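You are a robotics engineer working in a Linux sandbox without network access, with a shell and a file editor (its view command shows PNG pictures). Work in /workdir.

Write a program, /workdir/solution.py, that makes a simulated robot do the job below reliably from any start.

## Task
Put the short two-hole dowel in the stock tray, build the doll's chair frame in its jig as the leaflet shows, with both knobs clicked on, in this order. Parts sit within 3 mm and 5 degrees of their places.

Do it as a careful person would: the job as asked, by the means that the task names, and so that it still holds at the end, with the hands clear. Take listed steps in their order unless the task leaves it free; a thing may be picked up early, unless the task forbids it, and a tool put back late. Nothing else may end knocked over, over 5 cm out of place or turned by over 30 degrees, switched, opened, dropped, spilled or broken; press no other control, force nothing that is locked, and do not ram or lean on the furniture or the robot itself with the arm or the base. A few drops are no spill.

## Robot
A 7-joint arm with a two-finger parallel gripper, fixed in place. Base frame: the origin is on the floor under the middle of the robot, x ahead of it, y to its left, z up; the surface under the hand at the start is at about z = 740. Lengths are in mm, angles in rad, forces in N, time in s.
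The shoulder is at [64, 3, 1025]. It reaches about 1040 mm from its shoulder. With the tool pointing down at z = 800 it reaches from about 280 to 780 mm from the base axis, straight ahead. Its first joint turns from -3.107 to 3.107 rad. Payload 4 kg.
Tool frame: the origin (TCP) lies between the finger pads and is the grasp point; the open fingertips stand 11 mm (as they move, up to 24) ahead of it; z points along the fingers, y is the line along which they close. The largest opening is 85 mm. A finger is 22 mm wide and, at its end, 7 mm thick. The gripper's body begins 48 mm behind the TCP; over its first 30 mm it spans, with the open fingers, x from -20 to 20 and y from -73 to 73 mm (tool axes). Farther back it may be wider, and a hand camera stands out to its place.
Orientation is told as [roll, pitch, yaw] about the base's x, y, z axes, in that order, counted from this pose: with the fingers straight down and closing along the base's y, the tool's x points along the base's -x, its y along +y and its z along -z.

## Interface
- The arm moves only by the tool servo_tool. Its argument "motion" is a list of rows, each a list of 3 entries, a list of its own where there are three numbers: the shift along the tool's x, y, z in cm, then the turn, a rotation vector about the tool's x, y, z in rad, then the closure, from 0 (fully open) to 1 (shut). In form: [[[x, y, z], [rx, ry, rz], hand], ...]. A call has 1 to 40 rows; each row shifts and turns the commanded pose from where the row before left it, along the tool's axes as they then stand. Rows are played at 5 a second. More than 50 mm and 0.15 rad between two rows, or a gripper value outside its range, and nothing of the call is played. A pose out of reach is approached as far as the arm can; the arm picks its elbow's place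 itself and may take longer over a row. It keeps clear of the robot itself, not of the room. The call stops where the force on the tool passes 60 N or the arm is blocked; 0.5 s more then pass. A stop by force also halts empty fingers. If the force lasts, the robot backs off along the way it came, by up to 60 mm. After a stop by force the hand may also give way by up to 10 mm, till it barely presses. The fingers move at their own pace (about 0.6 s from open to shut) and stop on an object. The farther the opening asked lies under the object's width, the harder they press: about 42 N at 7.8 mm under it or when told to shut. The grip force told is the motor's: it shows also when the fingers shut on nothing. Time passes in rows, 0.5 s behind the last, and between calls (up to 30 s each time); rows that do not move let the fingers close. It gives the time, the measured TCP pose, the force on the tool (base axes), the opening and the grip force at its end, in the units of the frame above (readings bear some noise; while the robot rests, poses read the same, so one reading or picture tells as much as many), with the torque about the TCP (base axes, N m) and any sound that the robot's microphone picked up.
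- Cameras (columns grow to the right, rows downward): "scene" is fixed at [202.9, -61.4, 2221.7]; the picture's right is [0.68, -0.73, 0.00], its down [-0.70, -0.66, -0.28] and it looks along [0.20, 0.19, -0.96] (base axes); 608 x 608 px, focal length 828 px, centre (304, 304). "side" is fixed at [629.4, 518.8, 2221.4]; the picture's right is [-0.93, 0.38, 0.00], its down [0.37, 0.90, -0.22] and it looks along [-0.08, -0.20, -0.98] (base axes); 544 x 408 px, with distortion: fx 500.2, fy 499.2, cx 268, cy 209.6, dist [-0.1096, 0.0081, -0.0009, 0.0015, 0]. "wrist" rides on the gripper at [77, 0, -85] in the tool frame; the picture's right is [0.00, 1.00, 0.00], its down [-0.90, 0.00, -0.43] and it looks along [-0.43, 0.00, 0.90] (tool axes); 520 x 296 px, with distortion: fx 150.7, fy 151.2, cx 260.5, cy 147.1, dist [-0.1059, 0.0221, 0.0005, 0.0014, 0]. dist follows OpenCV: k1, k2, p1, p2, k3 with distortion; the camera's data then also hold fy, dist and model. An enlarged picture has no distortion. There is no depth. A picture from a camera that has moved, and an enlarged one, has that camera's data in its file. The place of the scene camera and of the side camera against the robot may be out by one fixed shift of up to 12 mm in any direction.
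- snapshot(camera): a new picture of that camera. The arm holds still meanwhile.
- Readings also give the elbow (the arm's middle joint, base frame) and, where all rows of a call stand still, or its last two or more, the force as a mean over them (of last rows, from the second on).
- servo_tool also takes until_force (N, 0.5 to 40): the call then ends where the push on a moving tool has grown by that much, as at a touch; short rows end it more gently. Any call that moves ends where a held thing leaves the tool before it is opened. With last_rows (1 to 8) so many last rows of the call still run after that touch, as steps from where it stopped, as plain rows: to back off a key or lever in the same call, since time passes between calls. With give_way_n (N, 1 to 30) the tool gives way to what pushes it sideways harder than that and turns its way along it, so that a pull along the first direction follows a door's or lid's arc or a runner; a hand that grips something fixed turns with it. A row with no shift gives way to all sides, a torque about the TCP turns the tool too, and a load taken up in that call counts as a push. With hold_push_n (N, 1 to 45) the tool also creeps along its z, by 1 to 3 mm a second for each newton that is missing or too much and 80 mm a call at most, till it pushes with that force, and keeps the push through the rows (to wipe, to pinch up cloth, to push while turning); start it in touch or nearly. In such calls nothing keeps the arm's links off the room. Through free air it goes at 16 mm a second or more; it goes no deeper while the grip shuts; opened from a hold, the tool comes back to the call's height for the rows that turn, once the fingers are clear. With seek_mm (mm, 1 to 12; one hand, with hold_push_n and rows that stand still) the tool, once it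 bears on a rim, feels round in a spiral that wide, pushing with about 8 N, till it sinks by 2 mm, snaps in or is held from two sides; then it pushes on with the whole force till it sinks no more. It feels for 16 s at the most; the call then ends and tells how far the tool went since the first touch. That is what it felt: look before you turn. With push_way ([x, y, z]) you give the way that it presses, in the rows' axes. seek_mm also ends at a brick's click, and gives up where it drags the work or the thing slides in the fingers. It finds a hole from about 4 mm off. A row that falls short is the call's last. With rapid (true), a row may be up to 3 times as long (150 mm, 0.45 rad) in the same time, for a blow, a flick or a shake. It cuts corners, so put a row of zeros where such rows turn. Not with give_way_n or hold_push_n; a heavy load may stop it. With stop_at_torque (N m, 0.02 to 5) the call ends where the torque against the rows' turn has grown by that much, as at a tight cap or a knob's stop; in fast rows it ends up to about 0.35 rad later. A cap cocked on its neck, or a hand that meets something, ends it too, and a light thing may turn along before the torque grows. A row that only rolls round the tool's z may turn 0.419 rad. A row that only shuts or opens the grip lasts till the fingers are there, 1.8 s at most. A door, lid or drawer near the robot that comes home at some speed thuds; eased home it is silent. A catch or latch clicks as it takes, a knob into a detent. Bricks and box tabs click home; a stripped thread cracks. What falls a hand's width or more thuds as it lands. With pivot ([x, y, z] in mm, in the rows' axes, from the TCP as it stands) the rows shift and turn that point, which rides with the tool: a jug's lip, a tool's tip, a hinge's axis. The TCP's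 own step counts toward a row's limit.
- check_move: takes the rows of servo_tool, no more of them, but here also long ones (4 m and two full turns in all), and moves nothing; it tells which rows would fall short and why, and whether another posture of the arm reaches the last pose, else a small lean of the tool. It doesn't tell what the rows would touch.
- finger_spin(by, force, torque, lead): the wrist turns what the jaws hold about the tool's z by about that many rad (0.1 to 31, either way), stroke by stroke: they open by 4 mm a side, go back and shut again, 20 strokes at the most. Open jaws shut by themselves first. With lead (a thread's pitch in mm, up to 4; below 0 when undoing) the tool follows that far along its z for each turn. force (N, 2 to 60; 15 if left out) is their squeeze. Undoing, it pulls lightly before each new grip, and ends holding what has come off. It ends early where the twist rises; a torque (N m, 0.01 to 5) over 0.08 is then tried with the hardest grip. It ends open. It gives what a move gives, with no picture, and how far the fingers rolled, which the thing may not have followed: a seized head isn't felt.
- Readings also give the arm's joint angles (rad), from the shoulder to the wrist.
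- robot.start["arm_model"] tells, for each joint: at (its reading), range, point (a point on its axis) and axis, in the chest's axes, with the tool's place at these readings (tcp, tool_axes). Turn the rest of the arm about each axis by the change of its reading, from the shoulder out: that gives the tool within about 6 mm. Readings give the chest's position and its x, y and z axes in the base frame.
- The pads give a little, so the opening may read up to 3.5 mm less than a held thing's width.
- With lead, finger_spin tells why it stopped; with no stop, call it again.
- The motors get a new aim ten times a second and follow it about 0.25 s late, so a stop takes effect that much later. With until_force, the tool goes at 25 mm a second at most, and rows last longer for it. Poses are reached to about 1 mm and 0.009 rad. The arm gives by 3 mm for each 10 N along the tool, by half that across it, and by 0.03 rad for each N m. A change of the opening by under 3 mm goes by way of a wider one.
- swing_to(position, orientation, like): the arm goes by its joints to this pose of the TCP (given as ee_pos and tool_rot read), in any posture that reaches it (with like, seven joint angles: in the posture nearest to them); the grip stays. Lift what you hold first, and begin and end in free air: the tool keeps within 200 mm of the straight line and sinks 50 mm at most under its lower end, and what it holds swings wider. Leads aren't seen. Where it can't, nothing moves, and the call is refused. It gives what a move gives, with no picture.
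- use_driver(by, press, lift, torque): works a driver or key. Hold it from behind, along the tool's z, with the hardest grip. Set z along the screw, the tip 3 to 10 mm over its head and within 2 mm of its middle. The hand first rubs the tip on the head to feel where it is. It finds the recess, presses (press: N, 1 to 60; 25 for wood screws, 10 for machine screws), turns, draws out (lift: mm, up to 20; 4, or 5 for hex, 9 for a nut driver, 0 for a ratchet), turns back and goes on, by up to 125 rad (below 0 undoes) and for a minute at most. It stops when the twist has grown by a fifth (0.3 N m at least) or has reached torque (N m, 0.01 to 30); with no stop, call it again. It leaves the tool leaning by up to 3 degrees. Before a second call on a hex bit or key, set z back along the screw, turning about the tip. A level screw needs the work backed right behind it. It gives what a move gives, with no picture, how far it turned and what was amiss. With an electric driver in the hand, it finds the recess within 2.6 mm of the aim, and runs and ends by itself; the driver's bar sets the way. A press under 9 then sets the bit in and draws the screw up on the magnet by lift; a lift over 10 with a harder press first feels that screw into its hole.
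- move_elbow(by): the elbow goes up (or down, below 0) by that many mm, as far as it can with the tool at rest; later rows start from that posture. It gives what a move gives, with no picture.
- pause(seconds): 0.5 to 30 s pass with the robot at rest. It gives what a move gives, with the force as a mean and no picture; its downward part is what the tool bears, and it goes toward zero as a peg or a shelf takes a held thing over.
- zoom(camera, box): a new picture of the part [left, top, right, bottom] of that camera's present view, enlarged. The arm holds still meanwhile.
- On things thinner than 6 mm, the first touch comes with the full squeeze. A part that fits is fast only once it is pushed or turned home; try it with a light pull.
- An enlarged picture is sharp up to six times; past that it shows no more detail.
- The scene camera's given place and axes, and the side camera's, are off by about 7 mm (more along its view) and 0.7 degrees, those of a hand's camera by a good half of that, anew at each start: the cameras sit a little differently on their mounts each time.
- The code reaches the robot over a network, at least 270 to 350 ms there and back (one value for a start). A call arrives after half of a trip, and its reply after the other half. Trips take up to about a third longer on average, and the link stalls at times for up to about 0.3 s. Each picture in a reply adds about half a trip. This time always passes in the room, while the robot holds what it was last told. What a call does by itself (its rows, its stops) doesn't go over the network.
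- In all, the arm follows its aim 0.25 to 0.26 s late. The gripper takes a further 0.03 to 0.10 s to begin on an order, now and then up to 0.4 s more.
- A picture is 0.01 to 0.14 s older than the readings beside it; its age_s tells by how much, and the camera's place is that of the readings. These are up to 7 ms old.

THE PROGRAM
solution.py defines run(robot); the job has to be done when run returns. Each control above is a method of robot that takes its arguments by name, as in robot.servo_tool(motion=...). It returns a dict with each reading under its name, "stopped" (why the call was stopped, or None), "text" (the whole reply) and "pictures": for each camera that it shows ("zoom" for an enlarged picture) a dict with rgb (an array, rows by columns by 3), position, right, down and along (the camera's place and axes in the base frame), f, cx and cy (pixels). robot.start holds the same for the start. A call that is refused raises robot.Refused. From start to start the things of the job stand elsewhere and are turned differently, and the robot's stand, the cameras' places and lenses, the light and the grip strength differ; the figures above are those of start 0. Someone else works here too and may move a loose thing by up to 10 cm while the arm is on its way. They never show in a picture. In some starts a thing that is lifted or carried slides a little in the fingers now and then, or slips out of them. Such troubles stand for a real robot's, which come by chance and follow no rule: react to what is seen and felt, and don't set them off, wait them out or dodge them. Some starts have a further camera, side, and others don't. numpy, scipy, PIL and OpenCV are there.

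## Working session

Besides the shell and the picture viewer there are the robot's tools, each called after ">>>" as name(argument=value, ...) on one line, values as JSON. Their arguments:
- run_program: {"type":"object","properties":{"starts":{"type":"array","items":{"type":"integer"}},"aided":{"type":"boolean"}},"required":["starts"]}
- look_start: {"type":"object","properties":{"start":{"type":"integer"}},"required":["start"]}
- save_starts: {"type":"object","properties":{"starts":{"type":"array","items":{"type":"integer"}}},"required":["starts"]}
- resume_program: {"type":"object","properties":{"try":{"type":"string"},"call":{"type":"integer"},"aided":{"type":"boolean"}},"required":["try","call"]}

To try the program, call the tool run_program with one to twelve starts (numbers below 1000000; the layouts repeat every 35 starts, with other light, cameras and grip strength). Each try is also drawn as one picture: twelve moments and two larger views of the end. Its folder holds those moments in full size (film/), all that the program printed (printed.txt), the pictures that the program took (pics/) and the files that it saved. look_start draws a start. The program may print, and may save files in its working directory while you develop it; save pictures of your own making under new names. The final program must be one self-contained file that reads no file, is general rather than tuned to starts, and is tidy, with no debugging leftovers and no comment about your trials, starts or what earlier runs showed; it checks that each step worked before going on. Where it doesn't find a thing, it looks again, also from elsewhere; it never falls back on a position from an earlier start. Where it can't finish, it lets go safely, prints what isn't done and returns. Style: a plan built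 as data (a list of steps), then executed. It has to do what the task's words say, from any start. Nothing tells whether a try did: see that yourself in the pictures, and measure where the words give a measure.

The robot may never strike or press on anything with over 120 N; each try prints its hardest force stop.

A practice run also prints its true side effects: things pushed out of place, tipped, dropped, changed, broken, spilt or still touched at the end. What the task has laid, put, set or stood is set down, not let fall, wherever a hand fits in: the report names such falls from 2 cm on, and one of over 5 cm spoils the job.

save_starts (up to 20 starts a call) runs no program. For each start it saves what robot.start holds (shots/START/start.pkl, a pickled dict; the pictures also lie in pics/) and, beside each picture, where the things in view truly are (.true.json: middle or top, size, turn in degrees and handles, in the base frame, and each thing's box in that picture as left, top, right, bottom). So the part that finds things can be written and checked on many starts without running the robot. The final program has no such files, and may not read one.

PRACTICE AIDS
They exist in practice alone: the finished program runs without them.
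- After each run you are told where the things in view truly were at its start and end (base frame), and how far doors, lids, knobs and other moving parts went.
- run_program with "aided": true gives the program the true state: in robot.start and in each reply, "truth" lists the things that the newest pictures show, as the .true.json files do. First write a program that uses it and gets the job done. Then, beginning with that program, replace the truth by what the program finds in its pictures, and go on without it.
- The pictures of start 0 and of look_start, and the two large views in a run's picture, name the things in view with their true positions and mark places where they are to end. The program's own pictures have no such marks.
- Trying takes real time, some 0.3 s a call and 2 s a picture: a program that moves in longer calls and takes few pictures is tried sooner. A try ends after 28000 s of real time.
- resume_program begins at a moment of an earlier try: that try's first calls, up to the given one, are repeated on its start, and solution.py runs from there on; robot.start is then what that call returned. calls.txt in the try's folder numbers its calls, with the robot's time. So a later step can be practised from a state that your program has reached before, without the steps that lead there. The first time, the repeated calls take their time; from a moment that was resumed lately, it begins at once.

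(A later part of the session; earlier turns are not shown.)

```bash
cd /workdir; cat src/70_plan.py
```

```text
# ---------------------------------------------------------------- choosing grips

FINGER_GAP = 3.5  # between each open finger and the thing
LEAST_ROOM = 2.4
LEAST_ROOM_ABOVE = 12.0  # where the arm swings in
RAIL_PLAY = 0.025
LEEWAY = -0.025  # the play that a plan may lose on the way
LEAST_ABOVE_TABLE = 1.7
PICK_RISE = 80.0
SLIDE_IN = 22.0  # the last stretch to a grip, along the pads
INNER_HOLE = (RAIL_RADIUS, 0, SOCKET_X)


@dataclass
class Grip:
    pose: Pose  # the thing's, in tool axes
    cost: float


@dataclass
class Hold(Way):
    """A way to have a gripped thing at a pose; the way's own pose is straight above that."""
    grip: Grip = None
    tool: Pose = None
    thing: Thing = None


def open_for(shape):
    return 2 * (shape.radius + FINGER_GAP)


def grip_pose(lean, roll, along, x, z):
    """A thing whose axis leans from the wrist towards the camera, and crosses the pads at (x, z)."""
    R = turn([0, np.pi - lean, 0]) @ turn(roll * UP)
    return Pose(np.array([x, 0, z]) - along * R[:, 2], R)


def grips_for(shape, purpose):
    """The grips worth trying, best first, to "fit" a thing in, to "move" it or to "drag" it."""
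    final = purpose == "fit"
    if shape in BARS:
        leans, best_lean = (45, 60, 72, 82, 90, 98, 108, 120, 135), 90
        places = (75, -75, 100, -100, 115, -115, 128, -128) if purpose == "drag" else (
            0, -6, 6, -13, 13, -22, 22, -34, 34)
    elif shape is ROD:
        leans, best_lean, places = (55, 65, 75, 85, -65, -75), 70, (10, 20, 30, -10, -30, 75)
    elif shape is KNOB:
        leans, best_lean, places = (0, 15, 30, 45, 60, 75, -15, -30), 20, (0, 3)
    else:
        leans, best_lean = (0, 15, 30, 42, 53, 60, 70, -40, -50), 45
        places = (8, 22, -8) if shape is SLEEVE else (0,)
    small = shape.half < 30
    if shape.half < 100 and not final:
        leans = (0, 15, 30, 45, 60, 75, 90, 120, -15, -25, -40, -60, -90, -120)
    rolls = (0, -8, 8, -16, 16, -21, 21, -26, 26, -34, 34) if shape is RAIL and final else (0,)
    pad_xs = (0,) + (-4.5, 4.5) * small + (-8, 8) * (small and not final)
    pad_zs = (9, 14, 17.5, 19.5, 22) + (20.7, 22.8, 24.3) * (shape in BARS and not final)
    grips = []
    for lean, roll, along, x, z in product(np.array(leans) * DEG, np.array(rolls) * DEG, places, pad_xs, pad_zs):
        pose = grip_pose(lean, roll, along, x, z)
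        beyond = fingertip(2 * shape.radius) - z
        margin = min(beyond, 11 - abs(x)) if small else (
            beyond * abs(np.sin(lean)) + (5 if final else 7) * abs(np.cos(lean)))
        if margin < (4 if final else 2.9) or (shape is RAIL and final and not in_view(pose.place(INNER_HOLE))):
            continue
        cost = abs(lean - best_lean * DEG) + abs(roll) + abs(along - places[0]) / 60 + 5 / margin
        if shape is ROD and final:  # only its two ends together tell how it sits in the fingers
            cost += sum(2 for end in (-ROD_HALF, ROD_HALF) if not in_view(pose.place(end * UP)))
        grips.append(Grip(pose, cost))
    if small and not final:  # being about as long as it is thick, it can be taken by its ends too
        grips += [Grip(Pose(np.array([x, 0, z]), frame_on([0, 1, 0])), 3 + abs(x) / 4)
                  for x, z in product((0, -5, 5, -9, 9, -12, 12), (16, 20, 24))]
    return sorted(grips, key=lambda grip: grip.cost)


def in_view(point):
    """Whether the camera sees a point, in tool axes, that is in line with the gap between the fingers."""
    return -60 * DEG < np.arctan2(point[0] - 77, point[2] + 85) < 13 * DEG


def likenesses(shape, pose, by_holes):
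    """The poses in which a thing looks the same, or does so but for its holes."""
    ends = [pose] if shape in (ROD, KNOB) else [pose, pose @ END_FOR_END]
    if by_holes:
        return [end @ standing(roll) for end in ends for roll in (0, np.pi)]
    ends = [Pose(end.p, frame_on(end.axis, UP if abs(end.axis[2]) < 0.9 else None)) for end in ends]
    return [end @ standing(roll) for end in ends for roll in np.arange(0, 360, 4 if shape is RAIL else 10) * DEG]


def roll_cost(shape, pose, wanted):
    """What it costs that a rail's holes do not point the wanted way."""
    return 4 * np.arccos(min(abs(pose.R[:, 0] @ wanted), 1)) if shape is RAIL else 0


def aligned(pose, goal, by_holes=False):
    """The likeness of the goal that a thing at this pose reaches by the least turn."""
    if by_holes:
        return min(likenesses(RAIL, goal, True), key=lambda other: length(rotvec_of(pose.R.T @ other.R)))
    return Pose(goal.p, frame_on(goal.axis * np.sign(goal.axis @ pose.axis), pose.R[:, 0]))


class Planner:
    """Finds grips with which a thing can be both picked up and put where it is wanted."""

    def __init__(self, bench):
        self.bench, self.arm = bench, bench.arm

    def holds(self, thing, grips, poses, rise, costs=None, play=0.0):
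        """All clear ways, by straight descent, to have the thing in one of the grips at one of the poses.

        play is an angle by which the hand must be free to swing there; below 0 it eases the margins.
        """
        R = np.einsum("vij,gkj->gvik", [pose.R for pose in poses], [grip.pose.R for grip in grips])
        p = np.array([pose.p for pose in poses]) - np.einsum("gvij,gj->gvi", R, [grip.pose.p for grip in grips])
        skin, solids = hand_skin(open_for(thing.shape)), self.bench.solids(thing)
        skin[:, 3] += play * length(skin[:, :3])
        g, v = np.nonzero((R[..., 2, 2] < -0.03) & (np.abs(R[..., 2, 1]) < 0.6))
        p, R = p[g, v], R[g, v]
        lowest = p[:, 2] + (R[:, 2] @ skin[:, :3].T - skin[:, 3]).min(1) - self.bench.table.pose.p[2]
        room = np.where(lowest > (0 if thing.shape in BARS else LEAST_ABOVE_TABLE), np.inf, 0.0)
        room[length(p + R @ self.arm.kin.wrist_in_tool - self.arm.kin.shoulder) > self.arm.kin.reach] = 0
        keep = room > 0
        for shift, least in ((0 * UP, LEAST_ROOM), (SLIDE_IN * way_out(R), LEAST_ROOM),
                             (rise / 2 * UP, LEAST_ROOM), (rise * UP, LEAST_ROOM_ABOVE)):
            here = clearance((p + shift)[keep], R[keep], skin, solids)
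            room[keep] = np.minimum(room[keep], here)
            keep[keep] = here > least
        g, v, p, R, room, lowest = (values[keep] for values in (g, v, p, R, room, lowest))
        if not len(g):
            return []
        heights = np.array([rise, rise / 2, 0])[:, None] * UP
        found = self.arm.postures(p[:, None] + heights, np.repeat(R[:, None], 3, axis=1))
        if not found:
            return []
        arm_room = self.arm.forearm_room(np.array([q[-1] for _, q, _ in found]), solids)
        extra = 8 / room + 1.2 * np.abs(R[:, 2, 1]) + (LEAST_ABOVE_TABLE - lowest).clip(0)
        extra += 0 if costs is None else np.array(costs)[v]
        return [Hold(Pose(p[i] + rise * UP, R[i]), q[0], cost + extra[i], grips[g[i]], Pose(p[i], R[i]), thing)
                for (i, q, cost), free in zip(found, arm_room) if free > 15]

    def picks(self, thing, purpose, targets, rise, costs=None):
        """The ways to pick the thing up for one of the targets, with the cost of the whole move."""
        grips, by_holes = grips_for(thing.shape, purpose), thing.shape is RAIL and purpose == "fit"
        poses = likenesses(thing.shape, thing.pose, by_holes)
        askew = [roll_cost(thing.shape, pose, thing.pose.R[:, 0]) for pose in poses]
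        batch = max(3000 // max(len(poses), len(targets)), 8)
        found = []
        for first in range(0, len(grips), batch):
            if found and min(pick.cost for pick in found) < grips[first].cost + 2.5:
                break
            picks = self.holds(thing, grips[first:first + batch], poses, PICK_RISE, askew)
            usable = list({id(pick.grip): pick.grip for pick in picks}.values())
            puts = self.holds(thing, usable, targets, rise, costs, RAIL_PLAY * by_holes) if usable else []
            for grip in usable:
                ends = [put for put in puts if put.grip is grip]
                postures, prices = np.array([put.posture for put in ends]), [put.cost for put in ends]
                for pick in (pick for pick in picks if ends and pick.grip is grip):
                    pick.cost += grip.cost + np.min(prices + EFFORT * self.arm.effort(postures, pick.posture))
                    found.append(pick)
        return found

    def drag(self, bar):
        """A shift along the table that brings a hemmed-in bar's middle into the clear, and the grips for it."""
        solids, along = self.bench.solids(bar), np.linspace(0, 1, 12)[:, None]
        shifts = Table(Pose(np.zeros(3), self.bench.table.pose.R), np.array([160, 160])).grid(0, 8).reshape(-1, 3)

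        def rooms(points):
            return np.array([solid.distance(points).min(-1) for solid in solids]) - RAIL_RADIUS

        axis = bar.pose.place(np.linspace(-RAIL_HALF, RAIL_HALF, 21)[:, None] * UP)
        passing = rooms(axis + (shifts[:, None] * along)[:, :, None])
        safe = (passing.min(2) >= np.minimum(passing[..., 0] - 0.5, 5)).all(0)
        safe &= self.bench.table.carries(bar.pose.p + shifts, 50)
        gain = np.minimum(rooms(axis[8:13] + shifts[:, None]).min(0), 28) - length(shifts) / 25
        picks = self.holds(bar, grips_for(bar.shape, "drag"), likenesses(bar.shape, bar.pose, False), PICK_RISE)
        picks = sorted(picks, key=lambda pick: pick.cost + pick.grip.cost)[:40]
        skin = hand_skin(open_for(bar.shape))
        for shift in shifts[safe][np.argsort(-gain[safe])][:20]:
            paths = [(pick.tool.p + shift * along, np.tile(pick.tool.R, (len(along), 1, 1))) for pick in picks]
            clear = [pick for pick, (p, R) in zip(picks, paths) if clearance(p, R, skin, solids).min() > LEAST_ROOM]
            if clear:
                return shift, clear
        return None, []

    def free_places(self, thing):
        """Poses for a thing on a clear and handy part of the table, and what each one costs."""
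        table, shape = self.bench.table, thing.shape
        spots = Table(table.pose, table.half - 60).grid(0, 35).reshape(-1, 3)
        solids = self.bench.solids(thing)
        outward = azimuth_of(self.bench.jig.pose.p - self.arm.kin.shoulder)
        stances = [(lying(outward + change * DEG, shape.radius), 0) for change in range(0, 180, 30)]
        if shape is ROD:
            stances = [(lying(outward + change * DEG, 9), 0) for change in range(0, 360, 60)]
        elif shape.half < 100:
            stances = [(standing(0, shape.half), 0)] + [(stance, 4) for stance, _ in stances[::3]]
        places = []
        for stance, penalty in stances:
            along = np.linspace(-shape.half, shape.half, 9)[:, None] * stance.axis
            points = spots[:, None] + stance.p + along
            room = np.min([solid.distance(points).min(1) for solid in solids], axis=0) - shape.radius
            cost = (penalty + 60 / room.clip(1, 70) + np.abs(length(spots - self.arm.kin.shoulder) - 600) / 150
                    + length(spots - thing.pose.p) / 600)
            cost[~table.carries(points, 30).all(1) | (room < 14)] = np.inf
            places += [(stance.shifted(spots[i]), cost[i]) for i in np.argsort(cost)[:2] if np.isfinite(cost[i])]
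        places = [(pose, cost + roll_cost(shape, pose, UP))
                  for place, cost in places for pose in likenesses(shape, place, False)]
        if not places:
            raise Trouble("there is no free place on the table")
        return zip(*places)
```

```bash
cd /workdir; cat src/80_job.py; cat dev/log.py
```

```text
# ---------------------------------------------------------------- the job

@dataclass(frozen=True)
class Step:
    text: str
    shape: Shape
    how: str  # "lay" in the tray, "stand" in a socket, "thread" on the rods or "click" on a tip
    side: int  # -1 or 1 for one of the rods, 0 for both or neither
    foot: float  # how high above the table the part's underside comes to rest

    @property
    def depth(self):
        """How far the part sinks from where it first meets the tray, socket or rod."""
        return {"lay": TRAY_HEIGHT, "stand": JIG_HEIGHT}.get(self.how, TIP_HEIGHT) - self.foot

    @property
    def rise(self):
        """How high above its seat the part is brought in."""
        return {"lay": PICK_RISE, "stand": ROD_HALF + 45}.get(self.how, self.depth + 28)


def both(text, shape, how, foot):
    return [Step(text % which, shape, how, side, foot) for which, side in (("first", -1), ("second", 1))]


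STACK = SOCKET_FLOOR + np.cumsum([ROD_FOOT, 25, 22, 68, 22])
TIP_HEIGHT = SOCKET_FLOOR + 2 * ROD_HALF

PLAN = [
    Step("put the two-hole dowel in the stock tray", DOWEL, "lay", 0, TRAY_FLOOR),
    *both("stand the %s rod in the jig", ROD, "stand", SOCKET_FLOOR),
    Step("thread the lower rail on by its inner holes", RAIL, "thread", 0, STACK[0]),
    *both("thread the %s orange bead on", ORANGE_BEAD, "thread", STACK[1]),
    *both("thread the %s sleeve on", SLEEVE, "thread", STACK[2]),
    *both("thread the %s green bead on", GREEN_BEAD, "thread", STACK[3]),
    Step("thread the upper rail on by its inner holes", RAIL, "thread", 0, STACK[4]),
    *both("click the %s knob on", KNOB, "click", TIP_HEIGHT - KNOB_BORE),
]

SQUEEZE = 9.0  # how far under a thing's width the opening is asked
ATTEMPTS = 10
STROKES = 6
TRAY_PLAY = 21  # how far the dowel can roll to either side in the tray
PROBES = [(0, 0), (0, 0), (0, 1), (0, -1), (1, 0), (-1, 0), (0, 2), (0, -2)]  # across and along the pads


class Builder:
    """Carries out the steps."""

    def __init__(self, robot):
        self.bench = Bench(robot)
        self.arm, self.eye = self.bench.arm, self.bench.eye
        self.planner = Planner(self.bench)
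        self.tips = {}  # where the tips of the standing rods were last seen
        self.taken_from = None  # where the load was picked up
        self.tried = []  # the poses from which the hand has reached for this step's part
        self.awkward = None  # a load that has given trouble before
        self.engaged = False  # whether the load is in its socket or on its rod
        self.delivered = False  # whether the step's part has been let go at its seat

    # ---- where things go

    def tray(self):
        self.bench.search_for(TRAY)
        if not self.bench.loose(TRAY):
            raise Trouble("the tray was not found")
        return self.bench.loose(TRAY)[0]

    def seat(self, step):
        base = self.tray() if step.how == "lay" else self.bench.jig
        if step.shape in BARS:
            return base.pose @ lying(0, step.foot + RAIL_RADIUS)
        return base.pose @ standing(0, step.foot + step.shape.half).shifted([step.side * SOCKET_X, 0, 0])

    def seats(self, step):
        return likenesses(step.shape, self.seat(step), step.shape is RAIL)

    def entry(self, step):
        """The part's pose where it first meets the tray, socket or rod."""
        pose = self.seat(step).shifted(step.depth * UP)
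        if step.how in ("lay", "stand"):
            return pose
        if step.side:
            return Pose(np.append(self.tips[step.side][:2], pose.p[2]), pose.R)
        middle, span = (self.tips[1] + self.tips[-1]) / 2, self.tips[1] - self.tips[-1]
        return lying(azimuth_of(span), 0).shifted(np.append(middle[:2], pose.p[2]))

    # ---- picking up

    def fetch(self, step):
        """Picks up a part for the step, or else moves one to a better place."""
        bench = self.bench
        if step.shape in BARS:
            bench.search_for(BAR)
            bench.tell_bars_apart()
        elif not bench.loose(step.shape):
            bench.search_for(step.shape)
        parts = bench.loose(step.shape)
        if not parts:
            bench.find_again(bench.loose(BAR))
            raise Trouble("no %s was found" % step.shape.name)
        picks = [pick for part in parts for pick in self.planner.picks(part, "fit", self.seats(step), step.rise)]
        if self.pick_up(picks, step.shape is RAIL):
            return
        if not any(self.relocate(part) for part in parts):
            bench.find_again(parts)
            raise Trouble("the %s cannot be gripped where it lies" % step.shape.name)
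        raise Trouble("the %s had to be moved first" % step.shape.name)

    def relocate(self, part):
        """Carries a part to a better place, or drags a bar there by its end; tells whether it could."""
        places, costs = self.planner.free_places(part)
        if self.pick_up(self.planner.picks(part, "move", places, PICK_RISE, costs)):
            self.set_aside()
            return True
        shift, picks = self.planner.drag(part) if part.shape in BARS else (None, [])
        if self.take_hold(picks):
            self.arm.feel(self.arm.aim.shifted(shift + 0.5 * UP), force=6, step=3)
            self.leave_on_table()
            return True
        return False

    def pick_up(self, picks, by_holes=False):
        """Lifts a thing in one of these ways; tells whether the arm could get to any of them."""
        pick = self.take_hold(picks, by_holes)
        if not pick:
            return False
        mouths = [pick.thing.pose.place(curve.mean(0)) for curve, _, _ in pick.thing.shape.marks]
        for rack in self.bench.loose(RACK):
            if mouths and rack.distance(np.array(mouths)).min() < 5:
                self.work_loose(rack)
        self.arm.move(self.arm.aim.shifted(20 * UP), pick.pose, step=12)
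        self.check_load()
        return True

    def take_hold(self, picks, by_holes=False):
        """Grips a thing in one of these ways, and returns that way; None if the arm cannot get to any."""
        bench, arm = self.bench, self.arm
        if not picks:
            return None
        arm.grip(open_for(picks[0].thing.shape))
        for pick, pose in product(picks, self.tried):
            pick.cost += 3 * (length(pick.pose.p - pose.p) < 25 and length(rotvec_of(pose.R.T @ pick.pose.R)) < 0.5)
        pick = bench.travel(picks)
        if not pick:
            return None
        self.tried.append(pick.pose)
        thing = pick.thing
        arm.rest()
        bench.confirm(thing)
        pose = aligned(pick.tool @ pick.grip.pose, thing.pose, by_holes)
        if not self.planner.holds(thing, [pick.grip], [pose], PICK_RISE, play=LEEWAY):
            raise Trouble("seen from close by, the %s needs another grip" % thing.shape.name)
        tool = pose @ pick.grip.pose.inverse()
        arm.move(tool.shifted(45 * UP))
        out = way_out(tool.R)
        if not arm.feel(tool.shifted(SLIDE_IN * out), tool.shifted(6 * out), force=5, step=4):
            arm.feel(tool, force=4, step=1.2)
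        if length(arm.pose.p - tool.p) > 2.6 or bench.seen_to_be_gone(thing):
            arm.move(arm.aim.shifted(SLIDE_IN * out), pick.pose)
            bench.find_again([thing] + bench.gone_from_view(but=thing))
            raise Trouble("the %s did not come between the fingers" % thing.shape.name)
        arm.grip(thing.shape.least_width - SQUEEZE)
        held = arm.pose.inverse() @ (thing.pose if thing.shape is RAIL else pose)
        bench.things.remove(thing)
        self.taken_from = thing.pose.p
        bench.load = Thing(BAR if thing.shape is DOWEL else thing.shape, held.shifted([0, -held.p[1], 0]))
        self.check_load()
        return pick

    def work_loose(self, rack):
        """Lifts the load a little. If the rack has caught in one of its holes, rolls it off stroke by stroke."""
        bench, arm, load = self.bench, self.arm, self.bench.load
        tool, pose = arm.aim, arm.pose @ load.pose
        axis = pose.axis * np.sign(np.cross(pose.axis, UP) @ (rack.pose.p - pose.p))
        points = bench.table.around(pose.p, 200).grid(RACK_TOP, 2).reshape(-1, 3)
        points = points[rack.distance(points) < 4]
        for stroke in range(STROKES):
            before = self.eye.shoot(WHOLE_PICTURE)
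            arm.move(arm.aim.shifted(14 * UP), step=3)
            if not rides_along(before, self.eye.shoot(WHOLE_PICTURE), points, bench.masks([before], rack)[0]):
                return
            arm.move(arm.aim.shifted(-14 * UP), step=3)
            arm.grip(open_for(load.shape))
            back, forth = (tool.swung(pose.p, side * 20 * DEG * axis) for side in (-1, 1))
            arm.feel(back.shifted(5.5 * stroke * np.cross(axis, UP)), force=6, step=4)
            arm.grip(0)
            arm.feel(forth.shifted(5.5 * (stroke + 1) * np.cross(axis, UP)), force=10, step=1)
            self.check_load()
        self.leave_on_table()
        raise Trouble("the %s is caught on the rack" % load.shape.name)

    def holding(self):
        load = self.bench.load
        return load and load.shape.least_width - 4.5 < self.arm.opening < 2 * load.shape.radius + 2.5

    def check_load(self):
        if not self.holding():
            raise Trouble("the %s is not in the fingers" % self.bench.load.shape.name)

    def measure_load(self):
        """Finds how the part sits in the fingers, from pictures of what tells most about it."""
        self.check_load()
        load, tool = self.bench.load, self.arm.pose
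        pose = tool @ load.pose
        views = [self.eye.close_up(pose.place(np.vstack(load.shape.hulls)), 8)]
        spots = {ROD: (-ROD_HALF + 13,), RAIL: (SOCKET_X, -SOCKET_X)}.get(load.shape, ())
        views += [self.eye.close_up(pose.place(z * UP), 24) for z in spots]
        found = fit_held(views, load.shape, pose)
        if found.support < 0.5:
            raise Trouble("the %s cannot be made out in the fingers" % load.shape.name)
        load.pose = tool.inverse() @ found.pose
        if angle_between(found.pose.axis, pose.axis) > 10 * DEG:
            raise Trouble("the %s has swung in the fingers" % load.shape.name)

    # ---- putting down

    def carry_to(self, poses, rise, costs=None, gaps=(3,)):
        """Brings the load straight above a pose that it can get to within one of the gaps, and returns that pose."""
        load = self.bench.load
        for gap in gaps:
            raised = [pose.shifted(gap * UP) for pose in poses]
            hold = self.bench.travel(self.planner.holds(load, [Grip(load.pose, 0)], raised, rise - gap, costs, LEEWAY))
            if hold:
                self.arm.rest()
                self.check_load()
                return (hold.tool @ load.pose).shifted(-gap * UP)
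        raise Trouble("there is no clear way for the %s" % load.shape.name)

    def tool_for(self, pose, by_holes=False):
        """The tool's pose that brings the load to this pose."""
        load = self.bench.load
        return aligned(self.arm.pose @ load.pose, pose, by_holes) @ load.pose.inverse()

    def let_go(self, rise):
        """Opens the fingers and draws them up."""
        self.arm.grip(open_for(self.bench.load.shape))
        self.bench.load, self.engaged = None, False
        tool = self.arm.aim
        clear = tool.shifted(SLIDE_IN * way_out(tool.R))
        self.arm.move(clear, Pose(np.append(clear.p[:2], tool.p[2] + rise), tool.R), step=15)

    def leave_on_table(self):
        """Lets go of the load, and looks where it has come to rest."""
        thing = Thing(self.bench.load.shape, self.arm.pose @ self.bench.load.pose)
        self.let_go(PICK_RISE)
        self.bench.find_again([thing])

    def set_aside(self):
        """Sets the load down on a clear part of the table."""
        places, costs = self.planner.free_places(self.bench.load)
        tool = self.tool_for(self.carry_to(places, PICK_RISE, costs, gaps=(3, 9, 16)))
        if not self.arm.feel(tool.shifted(6 * UP), force=4, step=4):
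            self.arm.feel(tool.shifted(-15 * UP), force=3, step=1)
        self.leave_on_table()

    def fit_in(self, step):
        """Brings the load to its seat and lets go of it there."""
        self.carry_to(self.seats(step), step.rise)
        if step.how == "lay":
            self.bench.confirm(self.tray())
        if not any(self.enter(step, probe) for probe in PROBES):
            self.arm.move(self.tool_for(self.seat(step), step.shape is RAIL).shifted(step.rise * UP))
            self.awkward = self.bench.load
            raise Trouble("the %s did not go in" % step.shape.name)
        if step.how != "click":
            self.sink(step)
        self.delivered = True
        self.let_go(step.rise)

    def enter(self, step, probe):
        """Measures the load beside its way in and feels it past the mouth, or to its click; tells whether it went."""
        arm, jig, by_holes = self.arm, self.bench.jig.pose, step.shape is RAIL
        above = self.tool_for(self.entry(step), by_holes).shifted(18 * UP)
        towards_robot = jig.R[:, 1] * np.sign(jig.local(arm.kin.shoulder)[1])
        arm.move(above, above.shifted(30 * towards_robot * (step.how in ("thread", "click"))))
        self.measure_load()
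        offset = frame_on(UP, arm.pose.R[:, 1]) @ (*probe, 0) * (1.8 if step.how == "stand" else 2.6)
        tool = self.tool_for(self.entry(step), by_holes).shifted(offset)
        arm.move(tool.shifted(14 * UP), tool.shifted(5 * UP))
        weight, depth = arm.force[2], {RAIL: 7, KNOB: KNOB_BORE + 9}.get(step.shape, 12)
        touched = arm.feel(tool.shifted(-depth * UP), force=7, step=1.5)
        blocked = touched and arm.pose.p[2] > tool.p[2] - 0.7 * depth
        if step.how == "click":  # a knob that is well on its tip can be pressed home afterwards
            blocked = not arm.heard_a_click() and arm.pose.p[2] > tool.p[2] - 0.6 * KNOB_BORE
        elif step.shape in BARS and not blocked:  # a bar that rests on one end swings at a very light push
            arm.rest(5)
            blocked = arm.force[2] > weight + 1.3
        self.engaged = not blocked
        self.check_load()
        if blocked:
            arm.move(tool.shifted(10 * UP), step=5)
        else:
            self.bench.load.pose = self.bench.load.pose.shifted(-offset @ tool.R)
        return not blocked

    def sink(self, step):
        """Lowers the load to its seat. Where it binds, it is rocked until it has righted itself."""
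        arm, load = self.arm, self.bench.load
        tool = self.tool_for(self.seat(step), step.shape is RAIL)
        for force in (5, 5, 6, 8, 10, 12):
            bound = (arm.feel(tool.shifted(6 * UP), force=force, step=4)
                     or arm.feel(tool.shifted(-10 * UP), force=force, step=1.2))
            self.check_load()
            if not bound or arm.pose.p[2] < tool.p[2] + (4 if force < 6 else min(14, step.depth / 3)):
                return
            pose = arm.pose @ load.pose
            if step.shape is RAIL:
                arm.rock(pose.p, pose.axis, 4.5 * DEG)
            arm.rock(pose.p, arm.pose.R[:, 1], 2.5 * DEG)
        raise Trouble("the %s binds" % step.shape.name)

    def press_home(self, step):
        """Presses on a knob that has not clicked yet, with the shut fingertips."""
        arm = self.arm
        arm.grip(0)
        above = self.entry(step).p + (KNOB.half + fingertip(0) + 25) * UP
        poses = [Pose(above, hand_frame(heading, 0)) for heading in np.arange(0, 360, 30) * DEG]
        self.bench.go_to_one_of(poses, np.zeros(len(poses)))
        start = arm.aim
        arm.feel(start.shifted(-50 * UP), force=20, step=2)
        arm.move(start)
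        arm.grip(open_for(KNOB))
        if not arm.heard_a_click():
            print("%s: no click was heard" % step.text)

    # ---- checking

    def inspect(self, step):
        """Looks whether the step's part is in its seat, from a second side if the first leaves doubt."""
        bench = self.bench
        part = Thing(BAR if step.how == "lay" else step.shape, self.seat(step), fixed=True)
        bench.things.append(part)
        for slant in (40, 25) if step.how == "click" else (0, 35):
            if step.how == "lay":
                bench.look_from(part.pose.p, 260, slant * DEG, azimuth_of(part.pose.axis) + np.pi / 2)
            else:
                bench.look_at_frame(slant * DEG)
            pose = bench.seen_in_place(part, 0.6, TRAY_PLAY if step.how == "lay" else 0)
            if pose:
                return pose
        bench.things.remove(part)
        return None

    def see_tips(self, step, part):
        """Measures where the rods' tips are, now that the step's part stands at this pose."""
        if step.how in ("lay", "click"):
            return
        jig = self.bench.jig.pose
        for side in {step.side, *self.tips} - {0}:
            if step.foot == STACK[-1]:  # the upper rail leaves too little of them to see, but holds them
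                self.tips[side] = part.p + side * SOCKET_X * part.axis * np.sign(part.axis @ jig.R[:, 0])
                continue
            foot = jig @ standing(0, SOCKET_FLOOR).shifted([side * SOCKET_X, 0, 0])
            view = self.eye.close_up(foot.place(ROD_TIP.hulls[0]), 10)
            found = fit([view], ROD_TIP, foot, np.array([0.2, 0.2, 0.2, 0.02, 0.02, 0]), 5)
            self.tips[side] = (found.pose if found.support > 0.6 else foot).place(2 * ROD_HALF * UP)

    # ---- one step from start to end

    def carry_out(self, step):
        self.arm.sounds, self.tried = [], []
        for _ in range(ATTEMPTS):
            try:
                return self.attempt(step)
            except Trouble as why:
                print("%s: %s" % (step.text, why))
        raise Trouble("all attempts to %s failed" % step.text)

    def attempt(self, step):
        if self.bench.load:
            self.recover(step)
        if not self.delivered:
            if not self.bench.load:
                self.fetch(step)
            self.fit_in(step)
        if step.how == "click" and not self.arm.heard_a_click():
            self.press_home(step)
        seen = self.inspect(step)
        self.delivered = False
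        if not seen:
            self.look_for_lost(step, self.seat(step).p)
            raise Trouble("the %s was not in its place" % step.shape.name)
        self.see_tips(step, seen)

    def recover(self, step):
        """Frees the hand of a load that is lost or stuck, or that has been tried twice in this grip."""
        load = self.bench.load
        self.arm.settle()
        if self.engaged or not self.holding():
            place, seat = self.arm.pose.place(load.pose.p), self.seat(step).p
            self.delivered = length((place - seat)[:2]) < 15
            self.let_go(max(30, (seat[2] + step.rise if self.delivered else TABLE_Z + 100) - place[2]))
            if not self.delivered:
                self.look_for_lost(step, place)
        elif load is self.awkward:
            self.set_aside()
            self.look_for_lost(step, self.taken_from)
        self.awkward = load

    def look_for_lost(self, step, place):
        """Looks for a part that went astray between its pick and the place, and for the tray it was bound for."""
        self.bench.search_for(step.shape, (place + self.taken_from) / 2)
        if step.how == "lay":
            self.bench.find_again(self.bench.loose(TRAY))

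    def stand_down(self):
        """Sets down whatever is still in the fingers: on a clear place or, failing that, straight below."""
        with suppress(Trouble):
            if self.holding() and not self.engaged:
                self.set_aside()
        with suppress(Trouble):
            if self.holding():
                self.arm.feel(self.arm.aim.shifted((TABLE_Z - self.arm.aim.p[2]) * UP), force=4, step=3)
                self.let_go(PICK_RISE)


def run(robot):
    builder, remaining = Builder(robot), list(PLAN)
    try:
        builder.bench.survey()
        while remaining:
            builder.carry_out(remaining[0])
            remaining.pop(0)
    except Exception as why:
        print("Stopped: %s. Not done: %s." % (why, "; ".join(step.text for step in remaining)))
        builder.stand_down()

# ---- development logging
import pickle as _pk, time as _time, traceback as _tb, functools as _ft
np.set_printoptions(precision=1, suppress=True, linewidth=200)
_LOG = []; _REC = []; _D = [0]; _T = [0.0]; _CALL = [0]
def _l(*a): _LOG.append('%6.1f #%-4d %s%s' % (_T[0], _CALL[0], '  ' * _D[0], ' '.join(str(x) for x in a)))
class _Proxy:
    def __init__(s, r): s.r = r; s.start = r.start; s.Refused = r.Refused; s.truth = None
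    def __getattr__(s, n):
        f = getattr(s.r, n)
        def g(**k):
            try: r = f(**k)
            except s.r.Refused as e:
                _l('REFUSED', n, e, 'from', _B[0].arm.q.round(2).tolist(), 'to', np.round(k.get('like', 0), 2).tolist(), np.array(k.get('position', 0))); raise
            _CALL[0] += 1; _T[0] = r.get('t', _T[0])
            if 'truth' in r: s.truth = r['truth']
            o = {a: b for a, b in k.items() if a not in ('motion', 'like', 'position', 'orientation', 'box', 'camera')}
            if n in ('zoom', 'snapshot'): _l('.', n, 'rec', len(_REC))
            else:
                ex = {a: b for a, b in r.items() if a not in ('t','ee_pos','tool_rot','ft_force','mean force','wrist_torque','grip_width','gripper_force','joint angles','stopped','text','pictures','truth','elbow','chest position','chest axes') and not a.startswith('joints allow')}
                _l('.', n, len(k.get('motion', [])), o or '', np.array(r['ee_pos']), 'F', np.array(r.get('mean force', r['ft_force'])), 'w', r['grip_width'], r['gripper_force'], r['stopped'] or '', ex or '')
                if r['stopped'] or ex: _TXT.append((_CALL[0], r['text']))
            return r
        return g
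_TXT = []
def _show(x):
    if isinstance(x, Fit): return 'Fit(%s ax%s sup %.2f n%d)' % (x.pose.p, (x.pose.axis * 100), x.support, x.count)
    if isinstance(x, Thing): return '<%s %s>' % (x.shape.name, x.pose.p)
    if isinstance(x, Step): return x.text
    if isinstance(x, Shape): return x.name
    if isinstance(x, Hold):
        G = x.grip.pose
        return 'Hold(lean %.0f roll %.0f p%s tilt %.0f yroll %.0f cost %.1f q%s)' % (np.degrees(np.arctan2(G.axis[0], -G.axis[2])), np.degrees(np.arcsin(G.R[1, 0])), G.p, np.degrees(np.arccos(-x.tool.R[2, 2])), np.degrees(np.arcsin(x.tool.R[2, 1])), x.cost, x.posture)
    if isinstance(x, Pose): return 'Pose(%s ax%s)' % (x.p, x.axis * 100)
    if isinstance(x, (list, tuple)): return '[%s]' % ', '.join(_show(y) for y in x) if len(x) < 4 else '[%d]' % len(x)
    if isinstance(x, (bool, np.bool_, int, float, np.ndarray, str)): return str(x)
    return ''
def _wrap(owner, name):
    f = owner[name] if isinstance(owner, dict) else getattr(owner, name)
    def g(*a, **k):
        _l('>', name, *[_show(x) for x in a]); _D[0] += 1; t0 = _time.process_time()
        try:
            r = f(*a, **k)
        except Trouble as e:
            _D[0] -= 1; _l('!', name, e); raise
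        except Exception:
            _D[0] -= 1; _l('!!', name, _tb.format_exc()[-900:]); raise
        _D[0] -= 1; t0 = _time.process_time() - t0
        if r is not None or t0 > 3: _l('<', name, _show(r), 'cpu %.0f' % t0 if t0 > 3 else '')
        return r
    if isinstance(owner, dict): owner[name] = g
    else: setattr(owner, name, g)
for _n, _f in list(vars(Builder).items()):
    if callable(_f) and not isinstance(_f, staticmethod) and not _n.startswith('_') and _n not in ('seats', 'seat', 'rise', 'entry', 'tray', 'holding', 'check_load', 'tool_for', 'depth'): _wrap(Builder, _n)
for _n in ('travel', 'survey', 'take_stock', 'find_again', 'gone_from_view', 'measure', 'search_for', 'confirm'): _wrap(Bench, _n)
_fit = fit
def fit(views, shape, pose, *a, **k):
    r = _fit(views, shape, pose, *a, **k)
    if shape is ROD_TIP: _l('tip', 0, round(r.support, 2), r.count, r.pose.place(2 * ROD_HALF * UP) - pose.place(2 * ROD_HALF * UP))
    return r
_wrap(Planner, 'picks'); _wrap(globals(), 'fit_held')
_B = []
_init = Builder.__init__
def _i(self, robot): _init(self, robot); _B.append(self)
Builder.__init__ = _i
def _state(b):
    P = lambda t: t and (t.shape.name, t.pose.p.copy(), t.pose.R.copy(), t.fixed)
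    return dict(things=[P(t) for t in b.things], load=P(b.load), mount=(b.eye.mount.p, b.eye.mount.R), table=b.table and (b.table.pose.p.copy(), b.table.pose.R, b.table.half), tips=dict(_B[0].tips), call=_CALL[0])
def _sh(self, box):
    r = self.robot.zoom(camera="wrist", box=(np.tile(self.size, 2) * box).tolist())
    z = r["pictures"]["zoom"]
    _REC.append(({k: v for k, v in self.arm.reply.items() if k not in ('pictures', 'text')}, z, _state(_B[0].bench), r.get('truth')))
    return View(z, self.arm.pose, self.arm.opening, self.mount)
Eye.shoot = _sh
_run = run
def run(robot):
    try: _run(_Proxy(robot))
    except Exception: print(_tb.format_exc()[-900:])
    finally:
        open('log.txt', 'w').write('\n'.join(_LOG) + '\n')
        open('texts.txt', 'w').write('\n'.join('#%d %s' % t for t in _TXT) + '\n')
        _pk.dump((robot.start, _REC, _state(_B[0].bench)), open('rec.pkl', 'wb'))
        print('t', _T[0], 'calls', _CALL[0], 'pics', len(_REC))
```

```bash
cd /workdir; cat dev/recs.py; cat dev/sub.py; cat dev/ghost.py; ls runs | tail -15; ls runs/032_start233; cat runs/032_start233/printed.txt
```

```text
exec(open('/workdir/dev/common.py').read())
SH={s.name:s for s in list(globals().values()) if isinstance(s,Shape)}
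class Fake:
    def __init__(s,st): s.start=st
_C={}
def recs(run):
    if run not in _C: _C[run]=pickle.load(open(f'runs/{run}/rec.pkl','rb'))
    return _C[run]
def at(run,i):
    """bench and view as they were at picture i"""
    st,R,_=recs(run); r,z,S,T=R[i]
    b=Bench(Fake(st)); b.eye.mount=Pose(*S['mount']); b.arm._note(r)
    mk=lambda t: t and Thing(SH[t[0]],Pose(t[1],t[2]),t[3])
    b.things=[mk(t) for t in S['things']]; b.load=mk(S['load']); b.tips=S['tips']; b.truth=T; b.headroom=795
    if S['table']: b.table=Table(Pose(*S['table'][:2]),S['table'][2]); b.jig=[t for t in b.things if t.shape is JIG][0]
    return b,View(z,b.arm.pose,b.arm.opening,b.eye.mount)
def believed(b): return b.things+([Thing(b.load.shape,b.arm.pose@b.load.pose)] if b.load else [])
if __name__=='__main__' and sys.argv[0].endswith('recs.py'):
    run=sys.argv[1]; ims=[]; s=float(os.environ.get('S',1))
    for i in sys.argv[2:]:
        b,v=at(run,int(i)); im=draw(v,[] if os.environ.get('RAW') else believed(b),s); cv2.putText(im,i,(4,16),0,.6,(255,255,0),2); ims.append(im)
    sheet(ims,int(os.environ.get('C',2 if s>1 else 3)))
def show(v,shape,pose,hid=None,s=1.5,w=0.7):
    im=draw(v,[],s); P,n,t,d,_=edges(v,shape,pose,w,v.hidden if hid is None else hid); u=v.project(pose.place(P)); miss=np.sum(n*(t-u),1)
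    for a,m,k in zip((u+.5)*s-.5,miss,d): cv2.circle(im,tuple(a.round().astype(int)),1,(0,0,255) if k<=.3 else (0,200,0) if abs(m)<1.5 else (255,0,0),-1)
    return im
def measured(run):
    import re
    L=open(f'runs/{run}/log.txt').read().split('\n'); out=[]
    for a,b in zip(L,L[1:]):
        m=re.search(r'> measure +<(.*?) \[(.*?)\]',a)
        if m and 'rec' in b: out.append((int(b.split()[-1]),m[1],np.array(m[2].split(),float)))
    return out
NAME={'tray':'tray inside','rack':'rest','rod':'rod','sleeve':'sleeve','knob':'end knob','orange bead':'bead','green bead':'bead','rail':'four','dowel':'two','rail or dowel':'hole'}
def err(T,shape,p):
    T=[t for t in T or [] if NAME.get(shape.name,'?') in t['name']]
    return min((p-t.get('centre',t.get('top')) for t in T),key=length).round(1) if T else None
def held(run,ids,prior=None,draw_it=True):
    b,_=at(run,ids[0]); V=[at(run,i)[1] for i in ids]; P=b.arm.pose@(prior or b.load.pose); t0=time.time()
    f=fit_held(V,b.load.shape,P); G0=b.arm.pose.inverse()@P; G=b.arm.pose.inverse()@f.pose
    w=rotvec_of(G.R@G0.R.T)/DEG
    print(run,ids,b.load.shape.name,'sup %.2f n%d'%(f.support,f.count),'dp(tool)',G.p-G0.p,'swing %.1f roll %.1f'%(w[1],w@G0.axis),'p',G.p,'err',err(b.truth,b.load.shape,f.pose.p),'%.1fs'%(time.time()-t0))
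    return [show(v,b.load.shape,f.pose,s=1) for v in V]
def final(run,pos=None):
    """Builder in the run's last state, with the arm as in the last logged reply"""
    st,R,S=recs(run); B=Builder(Fake(st)); b=B.bench; b.eye.mount=Pose(*S['mount']); b.arm._note(R[-1][0])
    mk=lambda t: t and Thing(SH[t[0]],Pose(t[1],t[2]),t[3])
    b.things=[mk(t) for t in S['things']]; b.load=mk(S['load']); B.tips=S['tips']; b.headroom=795
    b.table=Table(Pose(*S['table'][:2]),S['table'][2]); b.jig=[t for t in b.things if t.shape is JIG][0]
    return B
def builder(run,i):
    B=Builder(Fake(recs(run)[0])); b,v=at(run,i); B.bench,B.arm,B.eye,B.tips=b,b.arm,b.eye,b.tips; B.planner=Planner(b); return B
def sub(p,*pairs):
    p='/workdir/src/'+p; s=open(p).read()
    for a,b in pairs:
        assert s.count(a)==1,(p,a,s.count(a)); s=s.replace(a,b)
    open(p,'w').write(s)
def between(p,a,b,new):
    p='/workdir/src/'+p; s=open(p).read(); i=s.index(a); j=s.index(b,i) if b else len(s)
    open(p,'w').write(s[:i]+new+s[j:])
"""take stock, then look for one more of each part: nothing should be found"""
exec(open('/workdir/dev/recs.py').read())
for run in sys.argv[1:]:
    R=recs(run)[1]; n=next(i for i,r in enumerate(R) if len(r[2]['things'])>2); b,_=at(run,n)
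    b.things=[t for t in b.things if t.shape in (JIG,LEAFLET)]; V=[at(run,i)[1] for i in range(n)]
    for v in V: v.mount_camera(b.eye.mount); b.coloured(v)
    t0=time.time(); b.take_stock(V,b.table)
    out=[]
    H=b.masks(V)
    for s in (BAR,ROD,ORANGE_BEAD,GREEN_BEAD,SLEEVE,KNOB):
        p=best_match(V,H,b.table,b.table,s,40,1.4)
        if p: out.append((s.name,b.table.pose.local(p.p).round()))
    print(run,'%.0fs'%(time.time()-t0),'missing',[s.name for s in b.missing()],[t.shape.name for t in b.things if t.shape in BARS],'ghosts',out,flush=True); _C.clear()
031_start230
031_start231
031_start254
032_start225
032_start226
032_start232
032_start233
032_start234
032_start235
032_start236
032_start237
032_start238
032_start239
032_start240
032_start254
calls.txt
film
film.png
log.txt
pics
printed.txt
rec.pkl
solution.py
texts.txt
thread the second green bead on: a swing was stopped: the held thing left the tool; the commanded pose is now the measured one
thread the second green bead on: the green bead was not in its place
thread the second green bead on: no green bead was found
thread the second green bead on: no green bead was found
thread the second green bead on: no green bead was found
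thread the second green bead on: no green bead was found
thread the second green bead on: no green bead was found
thread the second green bead on: no green bead was found
thread the second green bead on: no green bead was found
thread the second green bead on: no green bead was found
Stopped: all attempts to thread the second green bead on failed. Not done: thread the second green bead on; thread the upper rail on by its inner holes; click the first knob on; click the second knob on.
t 1872.4 calls 839 pics 247
```

```bash
cd /workdir; python dev/recs.py 032_start233 229 235 236 241 242; python dev/stats.py 032 | tail -40
```

```text
032_start232 #289 refused; #290 refused; #290 refused; #291 refused; #291 refused; #291 refused; #292 refused; #292 refused; #292 refused; #292 refused; #292 refused; #292 refused; #292 refused; #292 refused; #292 refused; #294 refused; #297 ! the green bead did not come between the fingers; #298 refused; #299 refused; #300 refused; #300 refused; #315 green bead slid [0.7 0.  2.3] ang 3 sup 0.90
032_start233 #153 rail sink touches 2; #236 sleeve slid [ 0.1  0.1 -2.5] ang 1 sup 1.00; #316 ! a swing was stopped: the held thing left the tool; the comma; #447 ! no green bead was found; #503 ! no green bead was found; #559 ! no green bead was found; #615 ! no green bead was found; #671 ! no green bead was found; #727 ! no green bead was found; #783 ! no green bead was found; #839 ! no green bead was found
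032_start234 #122 rod probes 2
032_start235 #105 ! a move was stopped: stopped in row 7: the held thing left th; #177 rail sink touches 2; #197 ! the orange bead is not in the fingers; #206 refused; #207 refused; #208 refused; #208 refused; #208 refused; #208 refused; #208 refused; #208 refused; #208 refused; #208 refused; #209 refused; #209 refused; #258 orange bead slid [-3.2  1.7  2.9] ang 4 sup 0.78; #264 orange bead sink touches 2; #311 ! the sleeve is not in the fingers; #404 ! the green bead did not come between the fingers; #448 ! the knob was not where it had been
032_start236 #341 set_aside; #341 refused; #357 refused; #358 refused; #359 refused; #359 refused; #359 refused; #360 refused; #361 refused; #362 refused; #365 refused; #366 refused; #367 refused; #368 refused; #368 refused; #368 refused; #368 refused; #368 refused; #371 ! the rail had to be moved first
032_start237 #150 rail sink touches 2; #337 set_aside; #355 ! the rail had to be moved first; #368 set_aside; #386 ! the rail had to be moved first; #459 knob slid [ 0.5 -0.2  1.9] ang 5 sup 0.94
032_start238 #317 green bead slid [ 0.3 -0.4  1.6] ang 3 sup 0.93
032_start239 #153 rail sink touches 2; #292 refused; #293 refused; #294 refused; #294 refused; #297 ! the green bead did not come between the fingers
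032_start240 
032_start254 #192 refused; #193 refused; #193 refused; #194 refused; #205 set_aside; #212 refused; #221 refused; #222 refused; #223 refused; #223 refused; #223 refused; #223 refused; #223 refused; #223 refused; #223 refused; #223 refused; #223 refused; #223 refused; #226 ! the orange bead had to be moved first; #227 refused; #227 refused; #228 refused; #229 refused; #443 ! the knob did not come between the fingers
confirm  dowel        n12  med 1.00 dmed 0.6 dmax 1.0 low 0.96(240#42) 0.98(234#42) 0.98(254#44) 1.00(236#43)
confirm  green bead   n27  med 1.00 dmed 0.5 dmax 1.0 low 0.97(238#306) 0.98(239#330) 1.00(225#313) 1.00(254#317)
confirm  knob         n24  med 1.00 dmed 0.5 dmax 1.2 low 1.00(234#390) 1.00(238#387) 1.00(237#423) 1.00(254#448)
confirm  orange bead  n26  med 1.00 dmed 0.5 dmax 1.6 low 0.89(235#247) 0.95(239#194) 0.97(239#166) 0.99(234#198)
confirm  rail         n29  med 1.00 dmed 0.5 dmax 1.7 low 0.88(236#335) 0.96(226#341) 0.98(234#336) 1.00(238#333)
confirm  rod          n25  med 1.00 dmed 1.5 dmax 2.2 low 0.96(232#100) 0.97(232#71) 0.97(226#101) 0.98(233#72)
confirm  sleeve       n25  med 1.00 dmed 0.4 dmax 0.9 low 1.00(237#248) 1.00(254#261) 1.00(238#224) 1.00(226#227)
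confirm  tray         n12  med 0.98 dmed 1.5 dmax 2.4 low 0.76(254#54) 0.77(226#55) 0.80(233#55) 0.80(238#54)
grip     dowel        n12  med 0.99 dmed 0.2 dmax 0.9 low 0.96(254#48) 0.97(233#49) 0.98(226#49) 0.99(234#46)
grip     green bead   n27  med 0.92 dmed 0.2 dmax 1.7 low 0.04(232#281) 0.08(239#282) 0.08(235#392) 0.85(236#312)
grip     knob         n24  med 0.99 dmed 0.3 dmax 1.5 low 0.08(254#430) 0.85(236#433) 0.95(232#418) 0.95(240#364)
grip     orange bead  n26  med 0.98 dmed 0.3 dmax 0.6 low 0.88(234#202) 0.88(239#198) 0.92(239#170) 0.93(235#251)
grip     rail         n27  med 0.99 dmed 0.3 dmax 1.0 low 0.93(236#339) 0.95(234#340) 0.96(226#345) 0.98(240#134)
grip     rod          n25  med 0.98 dmed 0.3 dmax 0.7 low 0.94(234#104) 0.95(237#103) 0.95(232#104) 0.96(236#106)
grip     sleeve       n25  med 1.00 dmed 0.4 dmax 0.6 low 0.99(254#265) 0.99(237#252) 0.99(254#293) 1.00(238#255)
held     green bead   n23  med 0.91 dmed 0.4 dmax 2.4 low 0.81(237#314) 0.84(240#285) 0.84(239#313) 0.85(234#293)
held     knob         n22  med 0.96 dmed 0.3 dmax 2.0 low 0.70(237#434) 0.81(240#370) 0.88(234#401) 0.89(232#425)
held     orange bead  n24  med 0.94 dmed 0.4 dmax 4.6 low 0.78(235#258) 0.84(240#203) 0.87(232#203) 0.89(237#203)
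held     rail         n23  med 0.96 dmed 0.5 dmax 1.1 low 0.87(234#151) 0.88(254#385) 0.89(234#349) 0.90(232#373)
held     rail or dowel n12  med 1.00 dmed 0.2 dmax 0.4 low 0.97(254#56) 0.99(233#57) 1.00(225#56) 1.00(235#55)
held     rod          n26  med 0.96 dmed 0.3 dmax 3.7 low 0.82(234#83) 0.85(232#83) 0.88(240#82) 0.89(236#116)
held     sleeve       n24  med 0.93 dmed 0.7 dmax 2.5 low 0.84(232#259) 0.87(239#261) 0.88(225#269) 0.88(234#265)
inspect  green bead   n25  med 0.98 dmed 0.7 dmax 3.8 low 0.10(233#325) 0.55(233#322) 0.92(239#322) 0.95(233#301)
inspect  knob         n22  med 1.00 dmed 0.7 dmax 1.5 low 0.91(234#384) 0.99(239#405) 1.00(235#501) 1.00(236#448)
inspect  orange bead  n24  med 1.00 dmed 0.6 dmax 1.4 low 0.96(238#217) 0.96(236#187) 0.96(237#183) 0.98(236#218)
inspect  rail         n23  med 1.00 dmed 0.8 dmax 1.6 low 0.80(232#383) 0.82(225#363) 0.84(226#391) 0.86(254#395)
inspect  rail or dowel n12  med 1.00 dmed 1.2 dmax 2.9 low 0.97(237#64) 0.99(236#66) 0.99(254#66) 1.00(238#66)
inspect  rod          n24  med 0.85 dmed 0.4 dmax 1.2 low 0.73(233#95) 0.80(240#92) 0.82(237#93) 0.83(226#126)
inspect  sleeve       n24  med 0.97 dmed 0.8 dmax 1.5 low 0.70(237#240) 0.86(225#278) 0.89(232#269) 0.90(254#309)
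tip                   n202 med 0.77 dmed 0.5 dmax 1.5 low 0.70(#247) 0.71(#275) 0.71(#295) 0.71(#248)
```

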